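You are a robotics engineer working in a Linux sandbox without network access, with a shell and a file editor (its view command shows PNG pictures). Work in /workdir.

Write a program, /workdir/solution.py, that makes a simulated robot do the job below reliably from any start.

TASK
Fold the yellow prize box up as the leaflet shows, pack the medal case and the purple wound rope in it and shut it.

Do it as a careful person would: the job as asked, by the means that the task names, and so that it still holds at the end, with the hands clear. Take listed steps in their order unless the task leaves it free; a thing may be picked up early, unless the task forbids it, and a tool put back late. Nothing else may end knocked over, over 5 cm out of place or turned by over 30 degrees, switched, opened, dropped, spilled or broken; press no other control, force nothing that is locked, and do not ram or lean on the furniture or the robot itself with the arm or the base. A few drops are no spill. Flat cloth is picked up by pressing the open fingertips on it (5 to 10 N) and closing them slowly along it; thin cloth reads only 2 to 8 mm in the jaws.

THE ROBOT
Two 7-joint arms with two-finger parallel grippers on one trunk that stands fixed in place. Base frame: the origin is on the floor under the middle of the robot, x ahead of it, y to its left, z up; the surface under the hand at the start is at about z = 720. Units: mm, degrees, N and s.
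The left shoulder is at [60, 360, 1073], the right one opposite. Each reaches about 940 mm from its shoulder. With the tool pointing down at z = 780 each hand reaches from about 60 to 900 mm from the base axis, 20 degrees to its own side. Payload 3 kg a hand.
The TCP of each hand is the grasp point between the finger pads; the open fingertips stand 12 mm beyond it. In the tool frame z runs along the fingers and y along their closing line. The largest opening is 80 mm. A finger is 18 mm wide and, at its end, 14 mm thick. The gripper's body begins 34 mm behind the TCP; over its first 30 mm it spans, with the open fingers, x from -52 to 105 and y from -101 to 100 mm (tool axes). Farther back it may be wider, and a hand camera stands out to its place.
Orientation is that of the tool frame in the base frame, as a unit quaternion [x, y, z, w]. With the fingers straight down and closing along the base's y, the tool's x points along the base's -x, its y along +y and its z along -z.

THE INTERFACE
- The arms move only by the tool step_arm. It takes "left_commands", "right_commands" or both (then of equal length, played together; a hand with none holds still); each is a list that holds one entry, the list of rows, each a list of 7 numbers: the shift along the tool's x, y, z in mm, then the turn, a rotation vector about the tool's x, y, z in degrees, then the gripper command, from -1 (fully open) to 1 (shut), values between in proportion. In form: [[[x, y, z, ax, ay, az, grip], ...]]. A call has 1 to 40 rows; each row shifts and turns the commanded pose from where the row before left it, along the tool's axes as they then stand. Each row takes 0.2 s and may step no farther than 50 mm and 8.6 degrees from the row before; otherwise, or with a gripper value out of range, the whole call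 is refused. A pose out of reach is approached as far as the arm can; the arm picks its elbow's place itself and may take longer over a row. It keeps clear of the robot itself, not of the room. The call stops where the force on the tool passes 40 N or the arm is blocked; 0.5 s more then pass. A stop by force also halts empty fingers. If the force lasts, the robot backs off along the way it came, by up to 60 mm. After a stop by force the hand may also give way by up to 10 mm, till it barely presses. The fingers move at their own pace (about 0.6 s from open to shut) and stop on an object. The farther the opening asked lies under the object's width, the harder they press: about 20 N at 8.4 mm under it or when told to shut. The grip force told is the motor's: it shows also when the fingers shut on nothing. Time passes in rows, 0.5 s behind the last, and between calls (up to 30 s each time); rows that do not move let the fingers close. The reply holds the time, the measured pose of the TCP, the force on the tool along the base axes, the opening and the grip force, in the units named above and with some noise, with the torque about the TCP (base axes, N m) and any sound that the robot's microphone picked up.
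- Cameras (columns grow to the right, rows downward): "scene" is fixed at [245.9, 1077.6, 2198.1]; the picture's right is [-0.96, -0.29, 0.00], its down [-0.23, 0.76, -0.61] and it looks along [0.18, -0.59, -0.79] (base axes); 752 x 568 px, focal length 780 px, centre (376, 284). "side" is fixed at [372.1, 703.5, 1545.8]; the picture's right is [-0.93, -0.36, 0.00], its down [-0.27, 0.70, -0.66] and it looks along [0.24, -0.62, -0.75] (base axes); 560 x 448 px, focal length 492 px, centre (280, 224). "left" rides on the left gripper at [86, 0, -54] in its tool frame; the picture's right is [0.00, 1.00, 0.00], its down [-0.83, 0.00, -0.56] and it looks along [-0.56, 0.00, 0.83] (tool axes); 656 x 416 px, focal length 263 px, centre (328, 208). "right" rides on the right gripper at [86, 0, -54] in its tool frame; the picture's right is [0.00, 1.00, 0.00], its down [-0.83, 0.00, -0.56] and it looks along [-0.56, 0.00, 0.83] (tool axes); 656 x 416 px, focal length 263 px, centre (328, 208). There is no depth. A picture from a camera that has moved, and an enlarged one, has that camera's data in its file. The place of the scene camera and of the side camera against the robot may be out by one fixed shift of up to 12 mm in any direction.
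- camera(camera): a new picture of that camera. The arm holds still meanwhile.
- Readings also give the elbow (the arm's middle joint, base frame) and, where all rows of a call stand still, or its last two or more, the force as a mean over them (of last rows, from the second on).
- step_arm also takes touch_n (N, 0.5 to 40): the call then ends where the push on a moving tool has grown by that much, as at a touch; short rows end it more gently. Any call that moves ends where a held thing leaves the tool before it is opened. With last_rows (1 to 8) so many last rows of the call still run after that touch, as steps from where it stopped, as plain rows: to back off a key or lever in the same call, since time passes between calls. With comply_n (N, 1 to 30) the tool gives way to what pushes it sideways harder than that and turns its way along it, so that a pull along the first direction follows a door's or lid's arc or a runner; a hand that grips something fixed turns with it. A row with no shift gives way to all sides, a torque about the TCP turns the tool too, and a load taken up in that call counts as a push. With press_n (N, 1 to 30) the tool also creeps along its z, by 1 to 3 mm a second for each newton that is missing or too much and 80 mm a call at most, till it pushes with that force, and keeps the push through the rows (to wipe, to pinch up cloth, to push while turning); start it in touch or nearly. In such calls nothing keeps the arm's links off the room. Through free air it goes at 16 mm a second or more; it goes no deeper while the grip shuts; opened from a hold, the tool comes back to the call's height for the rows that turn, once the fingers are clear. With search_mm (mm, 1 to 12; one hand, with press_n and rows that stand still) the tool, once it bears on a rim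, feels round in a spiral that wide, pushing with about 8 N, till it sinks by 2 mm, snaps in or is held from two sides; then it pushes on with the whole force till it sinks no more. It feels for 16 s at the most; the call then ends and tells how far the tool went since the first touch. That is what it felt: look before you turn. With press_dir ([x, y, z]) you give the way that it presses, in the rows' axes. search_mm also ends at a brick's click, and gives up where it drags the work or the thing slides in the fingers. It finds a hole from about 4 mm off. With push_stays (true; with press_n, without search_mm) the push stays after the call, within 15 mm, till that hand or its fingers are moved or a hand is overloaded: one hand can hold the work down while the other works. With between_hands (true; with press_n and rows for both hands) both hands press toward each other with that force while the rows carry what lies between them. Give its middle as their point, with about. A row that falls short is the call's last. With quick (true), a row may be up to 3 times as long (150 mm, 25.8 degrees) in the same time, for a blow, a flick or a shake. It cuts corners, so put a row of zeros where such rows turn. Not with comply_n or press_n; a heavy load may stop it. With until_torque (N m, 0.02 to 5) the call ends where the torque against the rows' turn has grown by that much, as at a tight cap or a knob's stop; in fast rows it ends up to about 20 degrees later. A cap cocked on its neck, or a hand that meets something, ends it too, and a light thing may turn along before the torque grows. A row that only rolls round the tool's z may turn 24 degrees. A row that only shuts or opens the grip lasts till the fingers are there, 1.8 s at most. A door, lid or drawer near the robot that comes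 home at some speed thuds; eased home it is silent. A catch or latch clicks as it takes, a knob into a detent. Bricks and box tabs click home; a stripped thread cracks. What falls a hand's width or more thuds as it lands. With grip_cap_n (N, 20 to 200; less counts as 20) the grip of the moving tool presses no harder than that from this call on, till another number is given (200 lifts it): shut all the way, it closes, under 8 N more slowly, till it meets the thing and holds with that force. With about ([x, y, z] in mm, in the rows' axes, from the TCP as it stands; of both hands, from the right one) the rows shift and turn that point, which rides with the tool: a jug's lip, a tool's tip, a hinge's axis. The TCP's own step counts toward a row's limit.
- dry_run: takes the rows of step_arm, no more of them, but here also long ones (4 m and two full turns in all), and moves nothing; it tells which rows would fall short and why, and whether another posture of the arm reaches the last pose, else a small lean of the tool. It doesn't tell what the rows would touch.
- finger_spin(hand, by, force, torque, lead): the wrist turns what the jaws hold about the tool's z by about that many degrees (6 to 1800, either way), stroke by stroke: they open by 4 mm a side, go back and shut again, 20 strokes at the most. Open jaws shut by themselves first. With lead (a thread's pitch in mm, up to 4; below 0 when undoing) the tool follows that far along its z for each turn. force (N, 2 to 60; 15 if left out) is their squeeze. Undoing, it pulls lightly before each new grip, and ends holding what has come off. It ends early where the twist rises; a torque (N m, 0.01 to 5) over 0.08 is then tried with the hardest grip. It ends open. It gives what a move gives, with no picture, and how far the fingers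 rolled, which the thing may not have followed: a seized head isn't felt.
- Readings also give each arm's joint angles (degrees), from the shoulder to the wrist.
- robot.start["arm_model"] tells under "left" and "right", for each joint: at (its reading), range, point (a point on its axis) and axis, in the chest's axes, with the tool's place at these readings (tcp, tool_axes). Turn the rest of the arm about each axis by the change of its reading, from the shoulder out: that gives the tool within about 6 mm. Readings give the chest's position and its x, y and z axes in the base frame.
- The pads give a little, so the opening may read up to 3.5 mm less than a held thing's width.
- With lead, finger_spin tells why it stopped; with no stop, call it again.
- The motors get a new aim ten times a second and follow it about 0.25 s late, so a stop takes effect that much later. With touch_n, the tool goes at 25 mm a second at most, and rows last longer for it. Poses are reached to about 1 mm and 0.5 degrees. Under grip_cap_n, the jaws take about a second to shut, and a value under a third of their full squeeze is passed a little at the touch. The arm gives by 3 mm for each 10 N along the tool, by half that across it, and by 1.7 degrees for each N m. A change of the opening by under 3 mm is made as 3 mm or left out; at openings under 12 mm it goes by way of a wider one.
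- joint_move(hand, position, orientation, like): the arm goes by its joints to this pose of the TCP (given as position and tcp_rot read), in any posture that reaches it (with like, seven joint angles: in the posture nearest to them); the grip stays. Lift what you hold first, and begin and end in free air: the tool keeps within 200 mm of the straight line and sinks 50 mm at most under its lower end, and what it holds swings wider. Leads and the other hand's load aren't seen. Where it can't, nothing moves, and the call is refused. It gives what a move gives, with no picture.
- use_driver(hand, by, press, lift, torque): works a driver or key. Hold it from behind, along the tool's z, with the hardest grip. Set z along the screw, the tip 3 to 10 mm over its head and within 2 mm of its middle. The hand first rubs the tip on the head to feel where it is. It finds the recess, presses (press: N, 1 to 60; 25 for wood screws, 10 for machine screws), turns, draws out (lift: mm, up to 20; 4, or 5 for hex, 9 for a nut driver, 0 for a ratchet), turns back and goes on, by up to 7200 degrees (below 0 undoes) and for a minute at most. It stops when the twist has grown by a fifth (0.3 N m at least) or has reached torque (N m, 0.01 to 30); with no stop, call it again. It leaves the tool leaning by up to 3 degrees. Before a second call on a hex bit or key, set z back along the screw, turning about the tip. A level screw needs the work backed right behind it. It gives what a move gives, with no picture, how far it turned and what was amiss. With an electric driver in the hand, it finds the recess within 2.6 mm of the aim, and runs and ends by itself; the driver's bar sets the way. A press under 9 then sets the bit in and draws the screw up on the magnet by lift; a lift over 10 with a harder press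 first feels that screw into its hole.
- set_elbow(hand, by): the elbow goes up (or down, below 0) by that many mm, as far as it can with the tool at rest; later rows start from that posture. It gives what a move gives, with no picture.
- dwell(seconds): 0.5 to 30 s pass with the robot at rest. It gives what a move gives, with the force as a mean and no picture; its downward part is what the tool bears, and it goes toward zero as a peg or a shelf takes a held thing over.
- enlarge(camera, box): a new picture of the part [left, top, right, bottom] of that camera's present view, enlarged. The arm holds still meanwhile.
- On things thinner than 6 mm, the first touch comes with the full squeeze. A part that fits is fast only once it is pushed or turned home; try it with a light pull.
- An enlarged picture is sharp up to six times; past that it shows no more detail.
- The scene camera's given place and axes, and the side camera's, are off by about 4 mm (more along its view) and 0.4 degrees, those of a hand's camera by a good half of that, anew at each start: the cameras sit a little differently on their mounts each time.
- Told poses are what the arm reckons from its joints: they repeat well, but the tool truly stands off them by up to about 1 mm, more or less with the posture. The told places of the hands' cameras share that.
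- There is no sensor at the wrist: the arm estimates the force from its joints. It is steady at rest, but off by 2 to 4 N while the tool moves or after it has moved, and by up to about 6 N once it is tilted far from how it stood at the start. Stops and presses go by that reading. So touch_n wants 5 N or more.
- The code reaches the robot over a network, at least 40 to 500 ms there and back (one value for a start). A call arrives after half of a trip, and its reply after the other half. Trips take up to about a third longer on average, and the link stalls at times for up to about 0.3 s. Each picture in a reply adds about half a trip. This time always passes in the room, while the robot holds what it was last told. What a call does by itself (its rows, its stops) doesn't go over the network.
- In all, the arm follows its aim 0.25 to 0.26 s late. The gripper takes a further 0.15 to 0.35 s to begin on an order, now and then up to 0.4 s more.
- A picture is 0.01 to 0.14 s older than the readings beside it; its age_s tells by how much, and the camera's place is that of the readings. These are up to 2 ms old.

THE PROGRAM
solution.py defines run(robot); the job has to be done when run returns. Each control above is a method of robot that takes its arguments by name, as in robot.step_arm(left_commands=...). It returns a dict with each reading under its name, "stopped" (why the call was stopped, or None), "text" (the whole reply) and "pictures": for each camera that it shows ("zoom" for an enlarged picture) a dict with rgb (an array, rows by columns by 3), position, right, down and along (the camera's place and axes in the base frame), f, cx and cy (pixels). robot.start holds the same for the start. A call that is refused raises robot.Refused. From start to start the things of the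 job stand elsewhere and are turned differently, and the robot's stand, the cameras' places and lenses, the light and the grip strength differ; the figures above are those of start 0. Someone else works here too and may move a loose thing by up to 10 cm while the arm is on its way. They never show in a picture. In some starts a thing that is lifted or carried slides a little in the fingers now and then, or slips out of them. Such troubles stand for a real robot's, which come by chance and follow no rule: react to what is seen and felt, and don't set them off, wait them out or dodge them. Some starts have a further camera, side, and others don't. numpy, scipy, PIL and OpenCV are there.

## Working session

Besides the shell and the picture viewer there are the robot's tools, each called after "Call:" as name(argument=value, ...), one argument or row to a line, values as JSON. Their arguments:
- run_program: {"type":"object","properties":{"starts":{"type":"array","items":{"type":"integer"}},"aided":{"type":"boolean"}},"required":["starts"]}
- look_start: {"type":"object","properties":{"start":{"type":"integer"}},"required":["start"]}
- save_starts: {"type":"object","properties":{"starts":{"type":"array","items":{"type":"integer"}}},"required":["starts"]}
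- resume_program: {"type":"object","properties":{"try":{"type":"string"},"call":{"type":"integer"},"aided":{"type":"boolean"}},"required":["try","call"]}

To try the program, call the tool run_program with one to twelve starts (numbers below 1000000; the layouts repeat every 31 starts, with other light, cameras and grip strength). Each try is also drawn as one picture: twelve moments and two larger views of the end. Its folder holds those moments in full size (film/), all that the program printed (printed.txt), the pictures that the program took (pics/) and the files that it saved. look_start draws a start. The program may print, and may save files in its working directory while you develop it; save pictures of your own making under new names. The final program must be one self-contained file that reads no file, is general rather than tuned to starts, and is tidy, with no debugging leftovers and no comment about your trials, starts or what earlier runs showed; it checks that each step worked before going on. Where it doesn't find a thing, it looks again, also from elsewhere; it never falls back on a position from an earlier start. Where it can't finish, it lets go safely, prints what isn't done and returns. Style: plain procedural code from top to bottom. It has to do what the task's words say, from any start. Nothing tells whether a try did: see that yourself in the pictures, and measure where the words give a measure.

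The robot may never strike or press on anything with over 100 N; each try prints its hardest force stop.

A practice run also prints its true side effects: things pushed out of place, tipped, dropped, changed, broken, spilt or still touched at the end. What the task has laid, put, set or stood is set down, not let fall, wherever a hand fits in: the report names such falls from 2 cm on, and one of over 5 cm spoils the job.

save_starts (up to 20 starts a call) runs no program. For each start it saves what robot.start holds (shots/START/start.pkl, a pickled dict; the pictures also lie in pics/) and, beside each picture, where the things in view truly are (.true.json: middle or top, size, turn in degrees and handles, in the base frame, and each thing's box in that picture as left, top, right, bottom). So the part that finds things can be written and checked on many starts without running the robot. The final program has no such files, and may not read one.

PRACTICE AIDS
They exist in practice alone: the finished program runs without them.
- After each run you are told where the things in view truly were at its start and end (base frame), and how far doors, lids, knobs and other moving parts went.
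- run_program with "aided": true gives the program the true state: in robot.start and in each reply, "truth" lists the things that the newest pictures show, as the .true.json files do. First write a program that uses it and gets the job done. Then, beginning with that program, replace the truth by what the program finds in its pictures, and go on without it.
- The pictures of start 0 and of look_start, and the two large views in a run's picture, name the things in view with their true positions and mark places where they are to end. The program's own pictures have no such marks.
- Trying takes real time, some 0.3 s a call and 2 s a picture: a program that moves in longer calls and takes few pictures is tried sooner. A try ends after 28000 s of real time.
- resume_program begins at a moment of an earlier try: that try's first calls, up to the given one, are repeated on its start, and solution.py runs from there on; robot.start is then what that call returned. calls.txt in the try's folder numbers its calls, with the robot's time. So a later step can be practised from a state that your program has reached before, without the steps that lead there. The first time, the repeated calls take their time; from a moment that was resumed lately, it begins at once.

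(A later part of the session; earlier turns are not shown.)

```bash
def crease_side_flap(side):
    """Tip the blank up, get a finger under the side flap and bend it till it stays off the table."""
    worker, holder = hands_for(side)
    wall = worker + " outer wall"

    def under(angle, gap=0):
        return under_side_flap(side, angle, 30, 0, 9, gap)

    for _ in range(5):
        if box[wall] > 15:
            return
        try:
            hover({holder: over_front_wall(side), worker: under(25, 50)})
            pinch_front_wall(side)
            low = aim[holder][0]
            move_both({holder: (low + [0, 0, 48],), worker: under(9, 25)}, speed=50)
            move(worker, under(11, 2.5), speed=30)
            move_both({holder: [(low + [0, 0, 30],), (low,)], worker: [under(11, 2.5), under(11)]}, speed=30)
            move(worker, [under(angle, np.interp(angle, [11, 30], [0, 0.5])) for angle in (*range(15, 61, 5), 62)],
                 speed=50, wait=5)
            move(worker, [under(angle) for angle in (55, 45, 35, 25)] + [under(20, 15)], speed=60)
        except Miss:
            back_off(worker, x=40 * side)
            back_off(holder, z=min(0, 44 - measured_tips(holder)[2]))
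        set_jaws(holder, 50)
        survey(wall, "front wall")
    raise Miss(f"the {wall} does not stay off the table")


def raise_back_wall(side):
    """Take the back ear at that side, swing the back wall up by it, and keep hold of it."""
    holder = hands_for(side)[0]
    ear = holder + " back ear"

    def at(angle, opening):
        state = {**box, "back wall": angle, ear: 90}
        axes = turn((1, 0, 0), angle) @ hand_axes(0, 0, 64)
        return tips(*on_panel(ear, side * 132.6, 95, state), axes, opening)

    start = box["back wall"]
    position, axes, _ = at(start, 30)
    hover({holder: [tips(110 * side, 0, 150, hand_axes(), 30), (position + [0, 0, 60], axes)]})
    move(holder, (position,))
    pinch(holder, 200)
    move(holder, [at(angle, 0) for angle in (*np.arange(start + 5, 86, 5), 88)])
    box["back wall"] = 88


def roll_side_wall(side):
    """Stand the side flap up and turn its inner wall down over the two ears."""
    worker = hands_for(side)[0]
    start = min(box[worker + " outer wall"], 30)
    hover({worker: under_side_flap(side, 38, 25, 50, 18, 50)})
    move(worker, under_side_flap(side, start, 25, 50, 18, 22))
    move(worker, [under_side_flap(side, angle, 25, 50, 18) for angle in np.arange(start + 2, 66, 5)]
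         + [on_inner_wall(side, angle, 0, 55, 25, 50) for angle in range(70, 91, 5)], speed=60)
    move(worker, [on_inner_wall(side, 90, bend, np.interp(bend, [0, 90], [55, 42]),
                                np.interp(bend, [30, 90], [25, 20]), 50) for bend in range(10, 91, 10)], speed=50)
    move(worker, at_side(side, (90, 28), 20, 50), speed=40)
    move(worker, at_side(side, (90, 28), 18, 36), speed=30, wait=2)


def latch_side_wall(side):
    """Squeeze the rolled wall together and push it down till its tabs click into the floor."""
    worker = hands_for(side)[0]
    clicks = link["clicks"]
    move(worker, at_side(side, (90, 29), -12, None), speed=30, spin=20)
    move(worker, at_side(side, (103, 29), -12, 0), speed=15, wait=5, grip_cap_n=200)
    for opening in (9.7, 9.3, 10, 9.7):
        move(worker, at_side(side, (100, 28), 0, None), speed=30, spin=15, grip_cap_n=20)
        try:
            set_jaws(worker, opening)
            move(worker, at_side(side, (100, 23), 0, None), speed=15)
            stay(worker, 10, press_n=30)
            move(worker, at_side(side, (100, 27), 0, None), speed=30)
        except Miss:
            pass
        set_jaws(worker, 0, wait=4)
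        if link["clicks"] > clicks:
            box.update({"front wall": 90, "back wall": 90, worker + " front ear": 90, worker + " back ear": 90,
                        worker + " outer wall": 90, worker + " wall top": 90, worker + " inner wall": 90})
            return
    raise Miss(f"the tabs of the {worker} wall do not click")


def withdraw(side):
    """Let go of the wall or ear at that side and take the hand out of the other one's way."""
    hand = hands_for(side)[0]
    set_jaws(hand, 30)
    position, axes, _ = aim[hand]
    move(hand, [(position - 60 * axes[:, 2],), tips(200 * side, -20, 150, hand_axes())])


def build_first_side(table_edge):
    raise_back_wall(-1)
    if box["x"] < table_edge + 45:
        way = table_edge + 55 - box["x"]
        move("left", (aim["left"][0] + [way, 0, 0],), speed=40)
        box["x"] += way
    locate_box(("right",), ("back wall",))
    roll_side_wall(1)
    withdraw(-1)
    latch_side_wall(1)
    way = max(540, table_edge + 110) - box["x"]
    move("right", [shifted("right", z=2), (aim["right"][0] + [way, 0, 2],), (aim["right"][0] + [way, 0, 0],)], speed=80)
    box["x"] += way
    withdraw(1)
    survey("left outer wall")


def build_second_side():
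    hover({"right": [tips(100, -40, 200, hand_axes(), 30), tips(100, -5, 110, hand_axes())]})
    move("right", tips(100, -5, 32, hand_axes()))
    pinch("right", 30)
    locate_box(("left",), ())
    roll_side_wall(-1)
    withdraw(1)
    latch_side_wall(-1)
    withdraw(-1)
    survey("lid")


E
cat > src/e_pack.py <<'E'
# ---------------------------------------------------------------- the medal case and the rope

MEDAL, ROPE = "medal case", "purple wound rope"
HAND_FOR = {MEDAL: "right", ROPE: "left"}
items = {}  # for each item, the place to grip it and the direction of its length


def grip_across(item):
    """Take an item across its width. Returns the hand's yaw."""
    hand = HAND_FOR[item]
    yaw = wrap(items[item][1], -10 * SIDES[hand], 180)
    place = items[item][0]
    hover({hand: over_table(place, 60, yaw, 80)})
    if move(hand, over_table(place, 5, yaw), touch_n=8):
        raise Miss(f"a finger came down on the {item}")
    shut_on(item, 45, 62)
    return yaw


def grip_rope_by_its_winding():
    """Take the rope from one side by the two ends of its winding, so that the jaws close along it."""
    place, heading = items[ROPE]
    yaw = wrap(heading + 90, 0, 180)
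    hover({"left": over_table(place - 44 * unit(yaw), 60, yaw, 80)})
    if move("left", over_table(place - 44 * unit(yaw), 4.5, yaw), touch_n=8):
        raise Miss("a finger came down on the rope")
    move("left", over_table(place - 29 * unit(yaw), 4.5, yaw), speed=20)
    shut_on(ROPE, 54, 68)


def shut_on(item, least, most):
    hand = HAND_FOR[item]
    set_jaws(hand, 0, wait=6, grip_cap_n=200)
    if not least < jaw_gap(hand) < most:
        raise Miss(f"the {item} is not in the jaws")


def let_go_of(item):
    hand = HAND_FOR[item]
    set_jaws(hand, 80, wait=4)
    rise([hand], 120)


def park(item, spot):
    """Set an item down out of the way, lengthwise from the robot."""
    hand = HAND_FOR[item]
    for _ in range(5):
        find_item(item)
        place = items[item][0]
        if place[0] > spot[0] - 25 and (place[1] - spot[1]) * np.sign(spot[1]) > -20:
            return
        try:
            yaw = grip_across(item)
            move(hand, [over_table(place, 22, yaw), over_table(spot, 22, 0)])
            move(hand, slowly(over_table(spot, 2, 0), 12), touch_n=5)
        except Miss:
            pass
        let_go_of(item)
    raise Miss(f"the {item} is still in the way")


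def pack(item):
    hand = HAND_FOR[item]
    side = SIDES[hand]
    y = -8 if item == MEDAL else -35
    for _ in range(5):
        find_item(item)
        if is_packed(item):
            return
        try:
            if item == MEDAL:
                grip_across(item)
            else:
                grip_rope_by_its_winding()
            move(hand, [shifted(hand, z=18), tips(280 * side, -35, 22, hand_axes()),
                        tips(230 * side, -35, 92, hand_axes()), tips(0, y, 92, hand_axes()),
                        tips(0, y, 40, hand_axes())])
            move(hand, slowly(tips(0, y, 15, hand_axes()), 10), touch_n=6)
        except Miss:
            pass
        let_go_of(item)
        move(hand, shifted(hand, y=-30))
        survey()
    raise Miss(f"the {item} is not in the box")


E
cat > src/f_shut.py <<'E'
# ---------------------------------------------------------------- shutting the lid

LID_HINGE = np.array([55.5, 68.4])  # Y and Z
LID_LENGTH = 107.7


def from_side(side, x, point, roll, opening):
    """A level hand that points in from that side, its fingertips at x and at a point (Y, Z)."""
    return tips(side * x, point[0], point[1], turn((1, 0, 0), roll) @ hand_axes(-90, 90, 0, side), opening)


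def forward(angle):
    """The direction (Y, Z) that leans that far from upright toward the front."""
    return unit(angle + 90)


def over_wall(side, x, z):
    return tips(side * x, -6, z, hand_axes(-90, 86, 0, side), 70)


def hold_wall_down(side):
    hand = hands_for(side)[0]
    hover({hand: [over_wall(side, 200, 110), over_wall(side, 97, 95)]})
    move(hand, [over_wall(side, 97, 84), slowly(over_wall(side, 97, 80), 15)])
    stay(hand, 8, press_n=25, push_stays=True, press_dir=along(hand, [0, 0, -1.0]))


def release_wall(side):
    hand = hands_for(side)[0]
    move(hand, [over_wall(side, 97, 95), over_wall(side, 200, 110)])


def turn_hands_level():
    hover({hand: tips(side * 300, -80, 300, hand_axes(), 80) for hand, side in SIDES.items()})
    for hand, side in SIDES.items():
        change_posture(hand, from_side(side, 280, (-60, 260), 0, 80), LEVEL_POSTURE)
    survey_from_sides()


def fold_wing(side):
    """Sweep the lid's wing round with the front finger and squeeze it against the lid."""
    worker = hands_for(side)[0]
    wing = worker + " lid wing"

    def sweep(angle, radius=35, behind=0):
        x, y = np.array([92, 55.5]) + radius * unit(-angle) + (CARD / 2 + 7 * abs(cos(angle))) * unit(90 - angle)
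        return from_side(side, x, (y + 47 + behind, 130), 0, 80)

    for _ in range(4):
        if box[wing] > 84:
            return
        try:
            hold_wall_down(-side)
            hover({worker: sweep(0, 90, 10)})
            move(worker, sweep(0, 35, 10))
            move(worker, [sweep(angle) for angle in range(0, 141, 10)], speed=60)
            x, y, _ = measured_tips(worker) * [side, 1, 1]
            move(worker, [from_side(side, x, (max(57 - opening / 2, y - 40 + opening / 2), 130), 0, opening)
                          for opening in (70, 60, 50, 40, 30, 22, 15, 8)], speed=40, wait=15)
            move(worker, [from_side(side, x, (57 - opening / 2, 130), 0, opening) for opening in (20, 40, 60, 80)]
                 + [from_side(side, 130, (17, 130), 0, 80)], speed=50)
        except Miss:
            set_jaws(worker, 80)
            back_off(worker, x=80 * side)
        release_wall(-side)
        survey_from_sides(wing, "lid")
    raise Miss(f"the {wing} does not stay in")


def crease_tuck_flap():
    def at(angle, opening, x=66):
        crease = LID_HINGE + LID_LENGTH * forward(box["lid"])
        return from_side(-1, x, crease + 42 * forward(box["lid"] + angle), box["lid"] + angle, opening)

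    for _ in range(3):
        start = box["tuck flap"]
        if start > 30:
            return
        try:
            hold_wall_down(1)
            hover({"left": at(start, 30, 140)})
            move("left", at(start, 30))
            pinch("left", 30)
            move("left", [at(angle, 0) for angle in (*np.arange(start, 86, 10), 86)], wait=10)
            move("left", [at(angle, 0) for angle in (76, 66, 56, 45)])
        except Miss:
            pass
        set_jaws("left", 24)
        back_off("left", x=-70)
        release_wall(1)
        survey_from_sides("tuck flap", "lid")
    raise Miss("the tuck flap does not stay bent")


def behind_lid(lid):
    return LID_HINGE + (LID_LENGTH - 42) * forward(lid) + CARD / 2 * forward(lid - 90)


def astride_lid(lid, tuck, x=64, clear=0):
    """One finger behind the lid and one on the tuck flap: the waypoint, and the hand's roll."""
    on_tuck = (LID_HINGE + LID_LENGTH * forward(lid) + 34 * forward(lid + tuck)
               + CARD / 2 * forward(lid + tuck - 90))
    span = on_tuck - behind_lid(lid)
    roll = wrap(np.degrees(np.arctan2(-span[0], span[1])) - 90)
    middle = behind_lid(lid) + span / 2 + (9 + clear) * forward(roll)
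    return from_side(-1, x, middle, roll, min(80, np.linalg.norm(span))), roll


def on_lid(lid, roll, opening):
    return from_side(-1, 64, behind_lid(lid) + opening / 2 * forward(roll + 90) + 9 * forward(roll), roll, opening)


def tuck_lid_in():
    """Squeeze the tuck flap under the lid, bring the lid down till the flap is inside, and push on."""
    lid, tuck = box["lid"], box["tuck flap"]
    hold_wall_down(1)
    hover({"left": astride_lid(lid, tuck, 140, 10)[0]})
    move("left", [astride_lid(lid, tuck, 64, 10)[0], slowly(astride_lid(lid, tuck)[0], 30)])
    move("left", [astride_lid(*angles)[0] for angles in zip(np.linspace(lid + 2, max(lid + 2, 21), 10),
                                                            np.linspace(tuck + 7, 113, 10))],
         speed=15, spin=10, wait=3)
    move("left", [astride_lid(angle, 113)[0] for angle in range(65, int(max(lid, 21)), -5)][::-1],
         speed=40, spin=20, wait=1)
    (_, _, opening), roll = astride_lid(65, 113)
    move("left", [on_lid(65 + k, roll - 3 * k, opening + 6 * k) for k in range(1, 6)], speed=15, wait=3)
    move("left", [on_lid(angle, 0, 80) for angle in (72, 75, 80)], speed=30)
    move("left", [on_lid(angle, 0, 80) for angle in (85, 88)], speed=20, wait=5)


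def press_lid():
    axes = hand_axes(-90, 15, 0, -1)
    hover({"left": [tips(-60, -40, 160, hand_axes(-90, 45, 0, -1), 0), tips(0, -40, 110, axes)]})
    move("left", tips(0, -40, 84, axes))
    move("left", slowly(tips(0, -40, 66, axes), 8), touch_n=9)
    stay("left", 10)
    move("left", [tips(0, -40, 120, axes), tips(-150, -40, 160, hand_axes(-90, 45, 0, -1))])


def shut_lid():
    for _ in range(3):
        try:
            tuck_lid_in()
            move("left", shifted("left", z=60))
            box.update({"lid": 87, "tuck flap": 90})
        except Miss:
            set_jaws("left", 80)
        back_off("left", x=-100)
        release_wall(1)
        survey_from_sides("lid", "tuck flap")
        if box["lid"] > 75:
            press_lid()
            survey_from_sides("lid")
        if box["lid"] > 88:
            return
    raise Miss("the lid does not stay shut")


E
cat > src/g_main.py <<'E'
# ---------------------------------------------------------------- the job

def connect(robot):
    link.update(robot=robot, reply=robot.start, clicks=0)
    box.update({name: 0.0 for name in CREASES})
    for hand in SIDES:
        aim[hand] = (*measured(hand), 80)


def fold_box():
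    table_edge = first_look()
    park(MEDAL, np.array([600, -310]))
    park(ROPE, np.array([610, 405]))
    survey()
    slide_blank((max(480, table_edge + 120), 60), 0)
    raise_front_wall()
    carry_blank(max(410, table_edge + 70), 20, -90)
    for side in (1, -1):
        fold_back_ear(side)
    for side in (1, -1):
        fold_front_ear(side)
    for side in (1, -1):
        crease_side_flap(side)
    carry_blank(min(box["x"], 455), box["y"], -90)
    build_first_side(table_edge)
    build_second_side()


def pack_box():
    pack(MEDAL)
    pack(ROPE)


def shut_box():
    turn_hands_level()
    fold_wing(1)
    fold_wing(-1)
    crease_tuck_flap()
    shut_lid()


def run(robot):
    connect(robot)
    fold_box()
    pack_box()
    shut_box()
E
cat > src/aid.py <<'E'


# ======== practice overlay
import pickle, time, sys, traceback
np.set_printoptions(precision=1, suppress=True, linewidth=200)
D = {'truth': {}, 'n': 0, 'calls': 0, 'log': open('log.txt', 'w')}
def log(*a):
    print(f"{D['calls']:4d} {link['reply']['time_s']:5.0f}", *a, file=D['log'], flush=True)
def where():
    return '/'.join(f.name for f in traceback.extract_stack() if f.filename == __file__ and f.name not in
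        ('run', 'fold_box', 'pack_box', 'shut_box', 'job', 'call', 'move', 'move_both', 'where', 'log', '<lambda>', 'locate_box', 'survey', 'survey_from_sides', '_run', '__init__', 'plan_rows'))
def note(r):
    t = r.get('truth')
    if t:
        if isinstance(t, dict): t = t.get('things', t)
        for x in t: D['truth'][x['name'].replace('yellow prize box ', '')] = x
_call = call
def call(tool, **k):
    D['calls'] += 1
    r = _call(tool, **k); note(r)
    for l in r['text'].split('\n'):
        if tool not in ('camera', 'enlarge') and not l.startswith(('left_', 'right_', 'left joints', 'right joints', 'time_s', 'chest', 'stops so')) and l.strip() and not (r['stopped'] and 'touch_n' in k):
            log('   >>', where(), l[:130])
    if D.get('verbose') and tool == 'step_arm':
        log('   ', where(), *[f"{h[0]} {measured_tips(h)} F{np.array(r[h+'_force'])@rz(box['yaw'])} w{jaw_gap(h)}" for h in SIDES if h + '_commands' in k])
    return r
def _init(self, *a):
    Exception.__init__(self, *a); log('   MISS', where(), str(a[0])[:100], *[f"{h[0]}{measured_tips(h)} q{np.round(link['reply'][h+'_joint angles']).astype(int)}" for h in SIDES])
Miss.__init__ = _init
CEN = {'front wall': (0, -88.7), 'back wall': (0, 89.2), 'lid': (0, 176.5), 'tuck flap': (0, 260.2)}
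for _n, _s in SIDES.items():
    CEN.update({_n + ' front ear': (_s * 124.6, -87.6), _n + ' back ear': (_s * 124.6, 87.7), _n + ' outer wall': (_s * 137, 0), _n + ' wall top': (_s * 173.8, 0), _n + ' inner wall': (_s * 210.1, 0), _n + ' lid wing': (_s * 116.8, 176.4)})
def true_box():
    T = D['truth']; new = {k: v['now'] for k, v in T.items() if k in CEN}
    A = {**box, **new}; src = []; dst = []
    if 'yellow prize box' in T: src.append([0, 0]); dst.append(T['yellow prize box']['centre'][:2])
    for k in new:
        q = k; ok = True
        while q != 'floor': ok &= q in new; q = PANELS[q][0]
        if ok or all(abs(A[c]) < 1 for c in CREASES): src.append(on_panel(k, *CEN[k], A)[:2]); dst.append(T[k]['centre'][:2])
    src = np.array(src, float); dst = np.array(dst, float)
    if len(src) >= 4:
        a = src - src.mean(0); b = dst - dst.mean(0)
        A['yaw'] = np.degrees(np.arctan2((a[:, 0] * b[:, 1] - a[:, 1] * b[:, 0]).sum(), (a * b).sum()))
        A['x'], A['y'] = dst.mean(0) - rz(A['yaw'])[:2, :2] @ src.mean(0)
    elif 'yellow prize box' in T:
        A['x'], A['y'] = T['yellow prize box']['centre'][:2]; A['yaw'] = T['yellow prize box']['yaw']
    return A
def short(k): return ''.join(w[0] for w in k.split()) + ('g' if 'wing' in k else '')
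def brief(A):
    return f"({A['x']:.1f},{A['y']:.1f},{A['yaw']:.1f}) " + ' '.join(f"{short(k)}{A[k]:.0f}" for k in CREASES if abs(A[k]) > 1.5)
def dump(kind, pics, **more):
    D['n'] += 1
    pics = {h: {**p, 'rgb': cv2.imencode('.png', p['rgb'])[1]} for h, p in pics.items()}
    pickle.dump(dict(kind=kind, where=where(), pics=pics, reply={k: v for k, v in link['reply'].items() if k not in ('pictures', 'truth')}, truth=dict(D['truth']), **more), open(f"d{D['n']:03d}.pkl", 'wb'))
def snap(cams):
    D['truth'] = {}
    return {h: call('camera', camera=h)['pictures'][h] for h in cams}
def _run(robot):
    connect(robot); note(robot.start); box.update(x=0, y=0, yaw=0)
    try: job(robot); log('END')
    except Miss as e: log('FAILED', e); print('FAILED', e)
    except Exception: log(traceback.format_exc()); print(traceback.format_exc()[-600:])
def job(robot):
    fold_box(); pack_box(); shut_box()
run = _run
E
cat > src/truth.py <<'E'
def locate_box(hands, creases):
    pics = snap(SIDES); prior = dict(box); A = true_box()
    dump('box', pics, prior=prior, true=A, hands=hands, creases=creases)
    box.update(A); log(where(), brief(box), 'tilt', D['truth'].get('yellow prize box', {}).get('tilt'))
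EDGES = [345,395,300,350,390,395,290,400,355,355,380,415,370,345,395,345,300,395,345,295,345,410,350,345,355,380,450,360,405,395,350]
def first_look():
    box.update(true_box())
    for n in (MEDAL, ROPE):
        if n in D['truth']: true_item(n)
    k = int(np.argmin([np.hypot(box['x'] - x, box['y'] - y) + abs(wrap(box['yaw'] - a)) for x, y, a in LAYOUTS]))
    log('layout', k)
    rise(tuple(SIDES), 300)
    for v in ((60, 200, 320), (105, 170, 230), (15, 250, 280)):
        hover({h: (lambda w: (w[0] + [0, -SIDES[h] * 80 * (v[0] < 30), 0], *w[1:]))(viewpoint(h, *v)) for h in SIDES})
        locate_box(tuple(SIDES), ())
        for n in (MEDAL, ROPE):
            if n in D['truth']: true_item(n)
    return EDGES[k]
def true_item(n):
    t = D['truth'][n]; old = items.get(n)
    items[n] = (np.array(t['centre'][:2]) - (5 * unit(t['yaw'] + 90) if n == ROPE else 0), t['yaw'] + 90)
    return t
def is_packed(item):
    p = in_box([*items[item][0], 0]); return abs(p[0]) < 95 and abs(p[1]) < 55
def find_item(item):
    hand = HAND_FOR[item]; side = SIDES[hand]
    if item not in D['truth'] or 1: snap(SIDES)
    if item in D['truth']: true_item(item)
    if box['back wall'] > 45 and is_packed(item): log('packed', item, in_box(D['truth'][item]['centre']) if item in D['truth'] else '?'); return
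    for k in range(3):
        old = items[item][0]
        hover({hand: over_table(old, 150, 0, 80)})
        pics = snap([hand]); dump('item', pics, item=item)
        t = true_item(item); log('item', item, t['centre'], t['yaw'], t['tilt'])
        if np.linalg.norm(items[item][0] - old) < 30: return
E
python3 - <<'E'
import json,glob
L=[]
for s in range(31):
    for f in glob.glob(f'/workdir/shots/{s}/pics/*.true.json'):
        b=[x for x in json.load(open(f))['things'] if x['name']=='yellow prize box']
        if b: L.append((*b[0]['centre'][:2],b[0]['yaw'])); break
open('/workdir/src/truth.py','a').write(f'LAYOUTS = {L}\n')
E
cat > b <<'E'
cat src/[a-g]_*.py "$@" > solution.py; python3 -m py_compile solution.py
E
chmod +x b; ./b src/aid.py src/truth.py; grep -h -i "click" runs/08*/printed.txt | sort | uniq -c | head; grep -h ">>" runs/0[5-9]*/printed.txt | cut -c1-60 | sort | uniq -c | sort -rn | head -20
```

```text
      4    >> stopped in row 8 (left hand): the force on the tool ch
      4    >> stopped in row 11 (left hand): the force on the tool c
      4    >> heard: click, click
      3    >> stopped in row 9 (left hand): the force on the tool ch
      3    >> stopped in row 7 (left hand): the force on the tool ch
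      3    >> stopped in row 6 (left hand): the force on the tool ch
      3    >> right hand out of reach, approached as far as the arm 
      2    >> stopped in row 1 (left hand): the force on the tool ch
      1 rope 61.4; mid 61.1; [480.0, 145.0, 826.0] back 61.1; mid 61
      1 rope 61.0; mid 61.0; [480.0, 144.0, 826.0] back 61.0; mid 61
      1 rope 60.6; mid 60.6; [479.0, 144.0, 826.0]    >> stopped in 
      1 back 38.3; mid 0.0; [523.0, 291.0, 736.0] back 0.0; medal 51
      1    >> stopped in row 6 (left hand): the held thing left the 
      1    >> stopped in row 5 (right hand): the force on the tool c
      1    >> stopped in row 13 (left hand): the force on the tool c
      1    >> stopped in row 12 (left hand): the force on the tool p
      1    >> stopped in row 10 (left hand): the force on the tool c
      1    >> left hand out of reach, approached as far as the arm c
```

Call:
run_program(
  starts=[18,2],
  aided=true,
)

```text
start 18: the program crashed; ended at 4 s after 4 calls; force stops 0; side effects: none; picture: runs/091_start18/film.png
truly, at the start (base frame, mm): yellow prize box middle [506.0, 49.0, 721.0], turned -82.0 degrees; medal case middle [592.0, -296.0, 728.0], turned 169.0 degrees; yellow prize box inside top [510.0, 50.0, 723.0], turned -82.0 degrees; purple wound rope middle [644.0, 465.0, 736.0], turned -83.0 degrees; yellow prize box right inner wall middle [534.0, -159.0, 721.0], turned to 0.0 degrees (shut 90.0, open 0.0); yellow prize box right wall top middle [529.0, -123.0, 721.0], turned to 0.0 degrees (shut 90.0, open 0.0); yellow prize box right outer wall middle [524.0, -86.0, 721.0], turned to -0.0 degrees (shut 90.0, open 0.0); yellow prize box right front ear middle [436.0, -86.0, 721.0], turned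 to -0.0 degrees (shut 90.0, open 0.0); yellow prize box right back ear middle [609.0, -63.0, 721.0], turned to 0.0 degrees (shut 90.0, open 0.0); yellow prize box left inner wall middle [479.0, 258.0, 721.0], turned to 0.0 degrees (shut 90.0, open 0.0); yellow prize box left wall top middle [484.0, 222.0, 721.0], turned to 0.0 degrees (shut 90.0, open 0.0); yellow prize box right lid wing middle [696.0, -43.0, 721.0], turned to 0.0 degrees (shut 90.0, open 0.0); yellow prize box left back ear middle [577.0, 184.0, 721.0], turned to 0.0 degrees (shut 90.0, open 0.0); yellow prize box left outer wall middle [488.0, 185.0, 721.0], turned to -0.0 degrees (shut 90.0, open 0.0); yellow prize box front wall middle [418.0, 38.0, 721.0], turned to 0.0 degrees (shut 90.0, open 0.0); yellow prize box left lid wing middle [666.0, 188.0, 721.0], turned to 0.0 degrees (shut 90.0, open 0.0)
truly, at the end (base frame, mm): yellow prize box middle [506.0, 49.0, 721.0], turned -82.0 degrees; medal case middle [592.0, -296.0, 728.0], turned 169.0 degrees; yellow prize box inside top [510.0, 50.0, 723.0], turned -82.0 degrees; purple wound rope middle [644.0, 465.0, 736.0], turned -83.0 degrees; yellow prize box right front ear middle [436.0, -86.0, 721.0], turned to -0.0 degrees (shut 90.0, open 0.0); yellow prize box left wall top middle [484.0, 222.0, 721.0], turned to 0.0 degrees (shut 90.0, open 0.0); yellow prize box left inner wall middle [479.0, 258.0, 721.0], turned to 0.0 degrees (shut 90.0, open 0.0); yellow prize box left outer wall middle [488.0, 185.0, 721.0], turned to -0.0 degrees (shut 90.0, open 0.0); yellow prize box right wall top middle [529.0, -123.0, 721.0], turned to 0.0 degrees (shut 90.0, open 0.0); yellow prize box right outer wall middle [524.0, -86.0, 721.0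], turned to -0.0 degrees (shut 90.0, open 0.0); yellow prize box right inner wall middle [534.0, -159.0, 721.0], turned to 0.0 degrees (shut 90.0, open 0.0); yellow prize box left front ear middle [403.0, 161.0, 721.0], turned to -0.0 degrees (shut 90.0, open 0.0); yellow prize box left back ear middle [577.0, 184.0, 721.0], turned to 0.0 degrees (shut 90.0, open 0.0); yellow prize box front wall middle [418.0, 38.0, 721.0], turned to 0.0 degrees (shut 90.0, open 0.0); yellow prize box right back ear middle [609.0, -63.0, 721.0], turned to 0.0 degrees (shut 90.0, open 0.0); yellow prize box left lid wing middle [666.0, 188.0, 721.0], turned to 0.0 degrees (shut 90.0, open 0.0)
truly, parts that move: yellow prize box right inner wall turns from 90 (shut) to 0 (open) degrees: 0 at the start, 0 to 0 on the way, 0 at the end; yellow prize box right wall top turns from 90 (shut) to 0 (open) degrees: 0 at the start, 0 to 0 on the way, 0 at the end; yellow prize box right outer wall turns from 90 (shut) to 0 (open) degrees: -0 at the start, -0 to -0 on the way, -0 at the end; yellow prize box right front ear turns from 90 (shut) to 0 (open) degrees: -0 at the start, -0 to -0 on the way, -0 at the end; yellow prize box right back ear turns from 90 (shut) to 0 (open) degrees: 0 at the start, 0 to 0 on the way, 0 at the end; yellow prize box left inner wall turns from 90 (shut) to 0 (open) degrees: 0 at the start, 0 to 0 on the way, 0 at the end; yellow prize box left wall top turns from 90 (shut) to 0 (open) degrees: 0 at the start, 0 to 0 on the way, 0 at the end; yellow prize box right lid wing turns from 90 (shut) to 0 (open) degrees: 0 at the start, 0 to 0 on the way, 0 at the end
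Traceback (most recent call last):
  File "solution.py", line 1048, in _run
    try: job(robot); log('END')
         ~~~^^^^^^^
  File "solution.py", line 1052, in job
    fold_box(); pack_box(); shut_box()
    ~~~~~~~~^^
  File "solution.py", line 952, in fold_box
    table_edge = first_look()
  File "solution.py", line 1068, in first_look
    locate_box(tuple(SIDES), ())
    ~~~~~~~~~~^^^^^^^^^^^^^^^^^^
  File "solution.py", line 1057, in locate_box
    box.update(A); log(where(), brief(box), 'tilt', D['truth'].get('yellow prize box', {}).get('tilt'))
                   ~~~^^^^^^^^^^^^^^^^^^^^^^^^^^^^^^^^^^^^^^^^^^^^^^^^^^^^^^^^^^^^^^^^^^^^^^^^^^^^^^^^^
  File "solution.py", line 995, in log
    print(f"{D['calls']:4d} {link['reply']['time_s']:5.0f}", *a, file=D['log'], flush=True)
                             ~~~~~~~~~~~~~^^^^^^^^^^
KeyError: 'time_s'

During handling of the above exception, another exception occurred:

Traceback (most recent call last):
  File "solution.py", line 1050, in _run
    except Exception: log(traceback.format_exc()); print(traceback.format_exc()[-600:])
                      ~~~^^^^^^^^^^^^^^^^^^^^^^^^
  File "solution.py", line 995, in log
    print(f"{D['calls']:4d} {link['reply']['time_s']:5.0f}", *a, file=D['log'], flush=True)
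                             ~~~~~~~~~~~~~^^^^^^^^^^
KeyError: 'time_s'

start 2: the program crashed; ended at 4 s after 4 calls; force stops 0; side effects: none; picture: runs/091_start2/film.png
truly, at the start (base frame, mm): yellow prize box middle [454.0, -64.0, 721.0], turned -101.0 degrees; medal case middle [587.0, -337.0, 728.0], turned 145.0 degrees; yellow prize box inside top [458.0, -65.0, 723.0], turned -101.0 degrees; purple wound rope middle [543.0, 310.0, 736.0], turned -158.0 degrees; yellow prize box right back ear middle [517.0, -203.0, 721.0], turned to 0.0 degrees (shut 90.0, open 0.0); yellow prize box right wall top middle [421.0, -235.0, 721.0], turned to 0.0 degrees (shut 90.0, open 0.0); yellow prize box right outer wall middle [428.0, -199.0, 721.0], turned to -0.0 degrees (shut 90.0, open 0.0); yellow prize box right inner wall middle [414.0, -271.0, 721.0], turned to 0.0 degrees (shut 90.0, open 0.0); yellow prize box right lid wing middle [605.0, -212.0, 721.0], turned to 0.0 degrees (shut 90.0, open 0.0); yellow prize box back wall middle [542.0, -81.0, 721.0], turned to -0.0 degrees (shut 90.0, open 0.0); yellow prize box right front ear middle [344.0, -170.0, 721.0], turned to -0.0 degrees (shut 90.0, open 0.0); yellow prize box lid middle [627.0, -98.0, 721.0], turned to -0.0 degrees (shut 90.0, open 0.0); yellow prize box left inner wall middle [494.0, 142.0, 721.0], turned to 0.0 degrees (shut 90.0, open 0.0); yellow prize box front wall middle [367.0, -48.0, 721.0], turned to 0.0 degrees (shut 90.0, open 0.0); yellow prize box tuck flap middle [710.0, -114.0, 721.0], turned to -0.0 degrees (shut 90.0, open 0.0); yellow prize box left wall top middle [487.0, 106.0, 721.0], turned to 0.0 degrees (shut 90.0, open 0.0)
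truly, at the end (base frame, mm): yellow prize box middle [454.0, -64.0, 721.0], turned -101.0 degrees; medal case middle [587.0, -337.0, 728.0], turned 145.0 degrees; yellow prize box inside top [458.0, -65.0, 723.0], turned -101.0 degrees; purple wound rope middle [543.0, 310.0, 736.0], turned -158.0 degrees; yellow prize box right wall top middle [421.0, -235.0, 721.0], turned to 0.0 degrees (shut 90.0, open 0.0); yellow prize box right inner wall middle [414.0, -271.0, 721.0], turned to 0.0 degrees (shut 90.0, open 0.0); yellow prize box left front ear middle [392.0, 74.0, 721.0], turned to -0.0 degrees (shut 90.0, open 0.0); yellow prize box right outer wall middle [428.0, -199.0, 721.0], turned to -0.0 degrees (shut 90.0, open 0.0); yellow prize box left outer wall middle [480.0, 70.0, 721.0], turned to -0.0 degrees (shut 90.0, open 0.0); yellow prize box left wall top middle [487.0, 106.0, 721.0], turned to 0.0 degrees (shut 90.0, open 0.0); yellow prize box right front ear middle [344.0, -170.0, 721.0], turned to -0.0 degrees (shut 90.0, open 0.0); yellow prize box left inner wall middle [494.0, 142.0, 721.0], turned to 0.0 degrees (shut 90.0, open 0.0); yellow prize box right back ear middle [517.0, -203.0, 721.0], turned to 0.0 degrees (shut 90.0, open 0.0); yellow prize box front wall middle [367.0, -48.0, 721.0], turned to 0.0 degrees (shut 90.0, open 0.0); yellow prize box left back ear middle [564.0, 41.0, 721.0], turned to 0.0 degrees (shut 90.0, open 0.0); yellow prize box right lid wing middle [605.0, -212.0, 721.0], turned to 0.0 degrees (shut 90.0, open 0.0)
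truly, parts that move: yellow prize box right back ear turns from 90 (shut) to 0 (open) degrees: 0 at the start, 0 to 0 on the way, 0 at the end; yellow prize box right wall top turns from 90 (shut) to 0 (open) degrees: 0 at the start, 0 to 0 on the way, 0 at the end; yellow prize box right outer wall turns from 90 (shut) to 0 (open) degrees: -0 at the start, -0 to -0 on the way, -0 at the end; yellow prize box right inner wall turns from 90 (shut) to 0 (open) degrees: 0 at the start, 0 to 0 on the way, 0 at the end; yellow prize box right lid wing turns from 90 (shut) to 0 (open) degrees: 0 at the start, 0 to 0 on the way, 0 at the end; yellow prize box back wall turns from 90 (shut) to 0 (open) degrees: -0 at the start, -0 to -0 on the way, -0 at the end; yellow prize box right front ear turns from 90 (shut) to 0 (open) degrees: -0 at the start, -0 to -0 on the way, -0 at the end; yellow prize box lid turns from 90 (shut) to 0 (open) degrees: -0 at the start, -0 to -0 on the way, -0 at the end
Traceback (most recent call last):
  File "solution.py", line 1048, in _run
    try: job(robot); log('END')
         ~~~^^^^^^^
  File "solution.py", line 1052, in job
    fold_box(); pack_box(); shut_box()
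    ~~~~~~~~^^
  File "solution.py", line 952, in fold_box
    table_edge = first_look()
  File "solution.py", line 1068, in first_look
    locate_box(tuple(SIDES), ())
    ~~~~~~~~~~^^^^^^^^^^^^^^^^^^
  File "solution.py", line 1057, in locate_box
    box.update(A); log(where(), brief(box), 'tilt', D['truth'].get('yellow prize box', {}).get('tilt'))
                   ~~~^^^^^^^^^^^^^^^^^^^^^^^^^^^^^^^^^^^^^^^^^^^^^^^^^^^^^^^^^^^^^^^^^^^^^^^^^^^^^^^^^
  File "solution.py", line 995, in log
    print(f"{D['calls']:4d} {link['reply']['time_s']:5.0f}", *a, file=D['log'], flush=True)
                             ~~~~~~~~~~~~~^^^^^^^^^^
KeyError: 'time_s'

During handling of the above exception, another exception occurred:

Traceback (most recent call last):
  File "solution.py", line 1050, in _run
    except Exception: log(traceback.format_exc()); print(traceback.format_exc()[-600:])
                      ~~~^^^^^^^^^^^^^^^^^^^^^^^^
  File "solution.py", line 995, in log
    print(f"{D['calls']:4d} {link['reply']['time_s']:5.0f}", *a, file=D['log'], flush=True)
                             ~~~~~~~~~~~~~^^^^^^^^^^
KeyError: 'time_s'
```

Call:
run_program(
  starts=[18],
  aided=true,
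)

```text
start 18: the program ran to its end; ended at 333 s after 187 calls; force stops 4, the hardest at 40 N; side effects: none; picture: runs/092_start18/film.png
truly, at the start (base frame, mm): yellow prize box middle [506.0, 49.0, 721.0], turned -82.0 degrees; medal case middle [592.0, -296.0, 728.0], turned 169.0 degrees; yellow prize box inside top [510.0, 50.0, 723.0], turned -82.0 degrees; purple wound rope middle [644.0, 465.0, 736.0], turned -83.0 degrees; yellow prize box right inner wall middle [534.0, -159.0, 721.0], turned to 0.0 degrees (shut 90.0, open 0.0); yellow prize box right wall top middle [529.0, -123.0, 721.0], turned to 0.0 degrees (shut 90.0, open 0.0); yellow prize box right outer wall middle [524.0, -86.0, 721.0], turned to -0.0 degrees (shut 90.0, open 0.0); yellow prize box right front ear middle [436.0, -86.0, 721.0], turned to -0.0 degrees (shut 90.0, open 0.0); yellow prize box right back ear middle [609.0, -63.0, 721.0], turned to 0.0 degrees (shut 90.0, open 0.0); yellow prize box left inner wall middle [479.0, 258.0, 721.0], turned to 0.0 degrees (shut 90.0, open 0.0); yellow prize box left wall top middle [484.0, 222.0, 721.0], turned to 0.0 degrees (shut 90.0, open 0.0); yellow prize box right lid wing middle [696.0, -43.0, 721.0], turned to 0.0 degrees (shut 90.0, open 0.0); yellow prize box left back ear middle [577.0, 184.0, 721.0], turned to 0.0 degrees (shut 90.0, open 0.0); yellow prize box left outer wall middle [488.0, 185.0, 721.0], turned to -0.0 degrees (shut 90.0, open 0.0); yellow prize box front wall middle [418.0, 38.0, 721.0], turned to 0.0 degrees (shut 90.0, open 0.0); yellow prize box left lid wing middle [666.0, 188.0, 721.0], turned to 0.0 degrees (shut 90.0, open 0.0)
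truly, at the end (base frame, mm): yellow prize box middle [471.0, 14.0, 722.0], turned -5.0 degrees; medal case middle [592.0, -296.0, 728.0], turned 169.0 degrees; yellow prize box inside top [471.0, 18.0, 723.0], turned -5.0 degrees; purple wound rope middle [644.0, 465.0, 736.0], turned -83.0 degrees; yellow prize box front wall middle [463.0, -66.0, 744.0], turned to 42.5 degrees (shut 90.0, open 0.0); yellow prize box left front ear middle [339.0, -53.0, 743.0], turned to 0.0 degrees (shut 90.0, open 0.0); yellow prize box back wall middle [479.0, 103.0, 722.0], turned to 0.0 degrees (shut 90.0, open 0.0); yellow prize box lid middle [487.0, 190.0, 722.0], turned to -0.0 degrees (shut 90.0, open 0.0); yellow prize box left back ear middle [355.0, 113.0, 722.0], turned to 0.4 degrees (shut 90.0, open 0.0); yellow prize box left lid wing middle [371.0, 200.0, 722.0], turned to 0.3 degrees (shut 90.0, open 0.0); yellow prize box left outer wall middle [334.0, 27.0, 722.0], turned to 0.4 degrees (shut 90.0, open 0.0); yellow prize box right front ear middle [588.0, -77.0, 743.0], turned to 0.2 degrees (shut 90.0, open 0.0); yellow prize box left wall top middle [298.0, 30.0, 722.0], turned to 0.1 degrees (shut 90.0, open 0.0); yellow prize box tuck flap middle [495.0, 273.0, 722.0], turned to 0.1 degrees (shut 90.0, open 0.0); yellow prize box right back ear middle [603.0, 89.0, 722.0], turned to 0.1 degrees (shut 90.0, open 0.0); yellow prize box right lid wing middle [604.0, 179.0, 722.0], turned to 0.3 degrees (shut 90.0, open 0.0)
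truly, parts that move: yellow prize box right inner wall turns from 90 (shut) to 0 (open) degrees: 0 at the start, 0 to 0 on the way, -0 at the end; yellow prize box right wall top turns from 90 (shut) to 0 (open) degrees: 0 at the start, 0 to 0.2 on the way, 0.1 at the end; yellow prize box right outer wall turns from 90 (shut) to 0 (open) degrees: -0 at the start, -0 to 0.4 on the way, 0.3 at the end; yellow prize box right front ear turns from 90 (shut) to 0 (open) degrees: -0 at the start, -0 to 0.2 on the way, 0.2 at the end; yellow prize box right back ear turns from 90 (shut) to 0 (open) degrees: 0 at the start, 0 to 0.1 on the way, 0.1 at the end; yellow prize box left inner wall turns from 90 (shut) to 0 (open) degrees: 0 at the start, 0 to 0 on the way, -0 at the end; yellow prize box left wall top turns from 90 (shut) to 0 (open) degrees: 0 at the start, 0 to 0.2 on the way, 0.1 at the end; yellow prize box right lid wing turns from 90 (shut) to 0 (open) degrees: 0 at the start, 0 to 0.3 on the way, 0.3 at the end
FAILED the left hand fell short
```

```bash
cd /workdir; cat runs/092_start18/log.txt | cut -c1-230; ls runs/092_start18 | head -8; du -sh runs/092_start18
```

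```text
   0     0 layout 18
   4     4 first_look (506.2,49.3,-82.5)  tilt 0
   7     6 first_look (506.3,49.3,-82.5)  tilt 0
  10    10 first_look (506.3,49.3,-82.5)  tilt 0
  14    14 item medal case [592.0, -296.0, 728.0] 169.0 0
  18    19 item purple wound rope [644.0, 465.0, 736.0] -83.0 0
  23    27  (506.2,49.3,-82.5)  tilt 0
  33    43 slide_blank (443.7,53.0,-82.4)  tilt 0
  37    52    >> slide_blank stopped in row 3 (right hand): the force on the tool passed its limit at 40 N (the readings are from after the stop); the commande
  37    52    MISS slide_blank/_init stopped in row 3 (right hand): the force on the tool passed its limit at 40 N (the readings are from l[-94.3  94.    6.6] q[ 59  41 -35 125  68  40 -57] r[ 93.  -34.1   6.5] q[ 52  33  -2 133  
  43    59 slide_blank (442.5,53.3,-81.1)  tilt 0
  53    80 slide_blank (446.0,22.8,-40.5)  tilt 0
  63    99 slide_blank (458.3,9.7,-13.0)  tilt 0
  73   116 slide_blank (463.5,9.7,-6.7)  tilt 0
  83   131 slide_blank (468.6,9.7,-4.3)  tilt 0
  90   146    >> raise_front_wall/peel_flap/stay right hand out of reach, approached as far as the arm can: row 1 (row 1: the arm would meet the robot's body; short by 0.0 mm and 
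  91   147    >> raise_front_wall/peel_flap right hand out of reach, approached as far as the arm can: row 1 (row 1: the arm would meet the robot's body; short by 1.0 mm and 
  98   159 raise_front_wall (468.7,9.8,-4.2)  tilt 0
 105   174    >> raise_front_wall/peel_flap/stay right hand out of reach, approached as far as the arm can: row 1 (row 1: the arm would meet the robot's body; short by 0.0 mm and 
 106   175    >> raise_front_wall/peel_flap right hand out of reach, approached as far as the arm can: row 1 (row 1: the arm would meet the robot's body; short by 1.0 mm and 
 113   187 raise_front_wall (468.7,9.8,-4.2)  tilt 0
 120   202    >> raise_front_wall/peel_flap/stay right hand out of reach, approached as far as the arm can: row 1 (row 1: the arm would meet the robot's body; short by 0.0 mm and 
 121   203    >> raise_front_wall/peel_flap right hand out of reach, approached as far as the arm can: row 1 (row 1: the arm would meet the robot's body; short by 1.0 mm and 
 128   214 raise_front_wall (468.6,9.9,-4.3)  tilt 0
 135   228    >> raise_front_wall/peel_flap/stay right hand out of reach, approached as far as the arm can: row 4 (row 4: the arm would meet the robot's body; short by 0.0 mm and 
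 136   231    >> raise_front_wall/peel_flap right hand out of reach, approached as far as the arm can: row 11 (row 11: the arm would meet the robot's body; short by 5.0 mm an
 143   242 raise_front_wall (469.4,12.4,-5.0) fw4 tilt 0
 150   256    >> raise_front_wall/peel_flap/stay right hand out of reach, approached as far as the arm can: row 3 (row 3: the arm would meet the robot's body; short by 0.0 mm and 
 151   259    >> raise_front_wall/peel_flap right hand out of reach, approached as far as the arm can: row 11 (row 11: the arm would meet the robot's body; short by 3.0 mm an
 158   271 raise_front_wall (470.1,13.1,-5.3) fw12 tilt 0
 161   280    >> raise_front_wall/fold_flap stopped in row 7 (right hand): the force on the tool passed its limit at 40 N (the readings are from after the stop); the commande
 161   280    MISS raise_front_wall/fold_flap/_init stopped in row 7 (right hand): the force on the tool passed its limit at 40 N (the readings are from l[ 5.8 37.2  5.4] q[  46   35   -7  128   54   16 -106] r[ -41.7 -133.3    4.
 168   288 raise_front_wall (470.4,13.3,-5.2) fw12 tilt 0
 172   300    >> raise_front_wall/fold_flap stopped in row 1 (right hand): the force on the tool passed its limit at 40 N (the readings are from after the stop); the commande
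 172   300    MISS raise_front_wall/fold_flap/_init stopped in row 1 (right hand): the force on the tool passed its limit at 40 N (the readings are from l[ 6.5 37.5  5.3] q[  47   35   -7  128   54   17 -106] r[ -42.7 -132.     4.
 179   309 raise_front_wall (470.5,13.3,-5.2) fw12 tilt 0
 183   324    >> raise_front_wall/fold_flap right hand out of reach, approached as far as the arm can: row 16 (row 16: the arm would meet the other arm; short by 5.0 mm and 0
 184   329    MISS raise_front_wall/fold_flap/_init the right hand fell short l[ 6.1 38.2  5.1] q[  46   35   -6  128   53   17 -106] r[-42.  -73.9  51.9] q[ -16   43   57  131  112  -11 -172]
 187   333    >> raise_front_wall/hover right hand out of reach, approached as far as the arm can: row 4 (row 4: joint 5, 6, 7 at its end (1 is at the shoulder); short by
 187   333    MISS raise_front_wall/hover/_init the left hand fell short l[-48.3 115.5 215.3] q[ 58 -10 -29 150   2  36 -51] r[ -57.6 -119.   200.5] q[ -32   26   71  126  162  -33 -208]
 187   333 FAILED the left hand fell short
calls.txt
d001.pkl
d002.pkl
d003.pkl
d004.pkl
d005.pkl
d006.pkl
d007.pkl
30M	runs/092_start18
```

```bash
cd /workdir; cat > ld.py <<'E'
import pickle,sys,glob,cv2,numpy as np
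def load(f):
    d=pickle.load(open(f,'rb'))
    for p in d['pics'].values(): p['rgb']=cv2.imdecode(p['rgb'],1)
    return d
E
python3 - <<'E'
from ld import *
for f in sorted(glob.glob('runs/092_start18/d*.pkl'))[:14]:
    d=load(f); r=d['reply']; print(f[-7:-4],d['where'],r['left_joint angles'],r['right_joint angles'],r['right_position'])
E
grep -n "out of reach" runs/092_start18/calls.txt | head -3 | cut -c1-400; sed -n 88,91p runs/092_start18/calls.txt | cut -c1-200; ls runs/092_start18/film; grep -h " q " runs/04[0-5]*/printed.txt | head
```

```text
001 first_look/dump [14.5, -21.6, 3.6, 144.1, 1.8, 57.4, -43.3] [24.8, -13.1, 6.5, 136.0, 1.7, 57.0, -29.8] [455.7, -117.0, 1052.6]
002 first_look/dump [14.7, 9.4, -0.2, 123.6, 0.2, 47.2, -90.6] [21.1, 15.2, 4.0, 115.5, -1.0, 49.4, -79.5] [599.6, -108.9, 961.9]
003 first_look/dump [17.6, -44.0, 15.6, 165.9, 12.5, 57.6, 7.3] [29.0, -27.9, 18.2, 154.7, 10.0, 52.5, 24.0] [314.9, -88.3, 1012.5]
004 park/find_item/dump [17.7, -44.0, 15.6, 165.9, 12.5, 57.7, 7.3] [6.9, 15.0, -0.1, 130.3, 0.1, 34.9, 6.6] [591.0, -296.7, 880.3]
005 park/find_item/dump [-7.7, 21.8, -2.5, 119.2, 1.4, 38.9, -11.3] [7.0, 15.0, -0.1, 130.4, 0.1, 34.8, 6.7] [591.1, -296.0, 880.6]
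006 dump [66.0, -30.5, -44.7, 143.2, -23.8, 61.5, -22.6] [68.9, -16.4, -35.7, 136.0, -11.5, 57.5, -19.4] [455.6, -117.5, 1052.7]
007 slide_blank/dump [65.5, -30.1, -44.3, 143.2, -23.2, 61.4, -23.2] [69.4, -16.0, -36.2, 135.7, -11.2, 58.0, -19.7] [455.8, -117.1, 1052.2]
008 slide_blank/dump [59.3, -40.8, -35.9, 152.5, -24.9, 64.7, -18.1] [68.4, -25.3, -30.2, 144.1, -14.7, 58.9, -11.8] [393.0, -112.5, 1052.8]
009 slide_blank/dump [56.2, -40.1, -33.3, 152.9, -23.2, 64.1, -20.0] [51.8, -22.8, -14.4, 144.7, -6.4, 57.5, -18.2] [391.7, -112.2, 1052.3]
010 slide_blank/dump [55.1, -42.1, -31.4, 154.7, -22.7, 64.9, -19.4] [40.3, -24.1, -2.4, 146.4, -0.9, 57.6, -21.1] [378.5, -112.6, 1052.3]
011 slide_blank/dump [55.7, -43.6, -31.1, 155.5, -23.0, 65.8, -17.6] [42.3, -25.7, -3.8, 147.8, -1.8, 57.9, -20.2] [369.3, -115.0, 1052.6]
012 slide_blank/dump [56.4, -44.3, -31.7, 155.8, -23.9, 65.9, -17.4] [41.0, -25.5, -2.5, 147.6, -1.2, 57.9, -20.7] [369.9, -113.8, 1052.3]
013 raise_front_wall/dump [46.9, -40.6, -23.6, 156.0, -16.8, 63.2, -23.5] [41.8, -25.0, -3.4, 147.1, -1.7, 58.0, -20.4] [372.7, -113.8, 1052.4]
014 raise_front_wall/dump [45.5, -40.2, -22.2, 155.9, -15.7, 63.1, -24.5] [42.0, -25.1, -3.5, 147.1, -1.9, 58.1, -20.1] [371.7, -113.2, 1052.9]
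88 142.8 s step_arm
89 143.9 s step_arm
90 146.1 s step_arm
91 147.2 s step_arm
00_0s.png
01_22s.png
02_47s.png
03_65s.png
04_85s.png
05_109s.png
06_130s.png
07_162s.png
08_198s.png
09_234s.png
10_295s.png
11_333s.png
```

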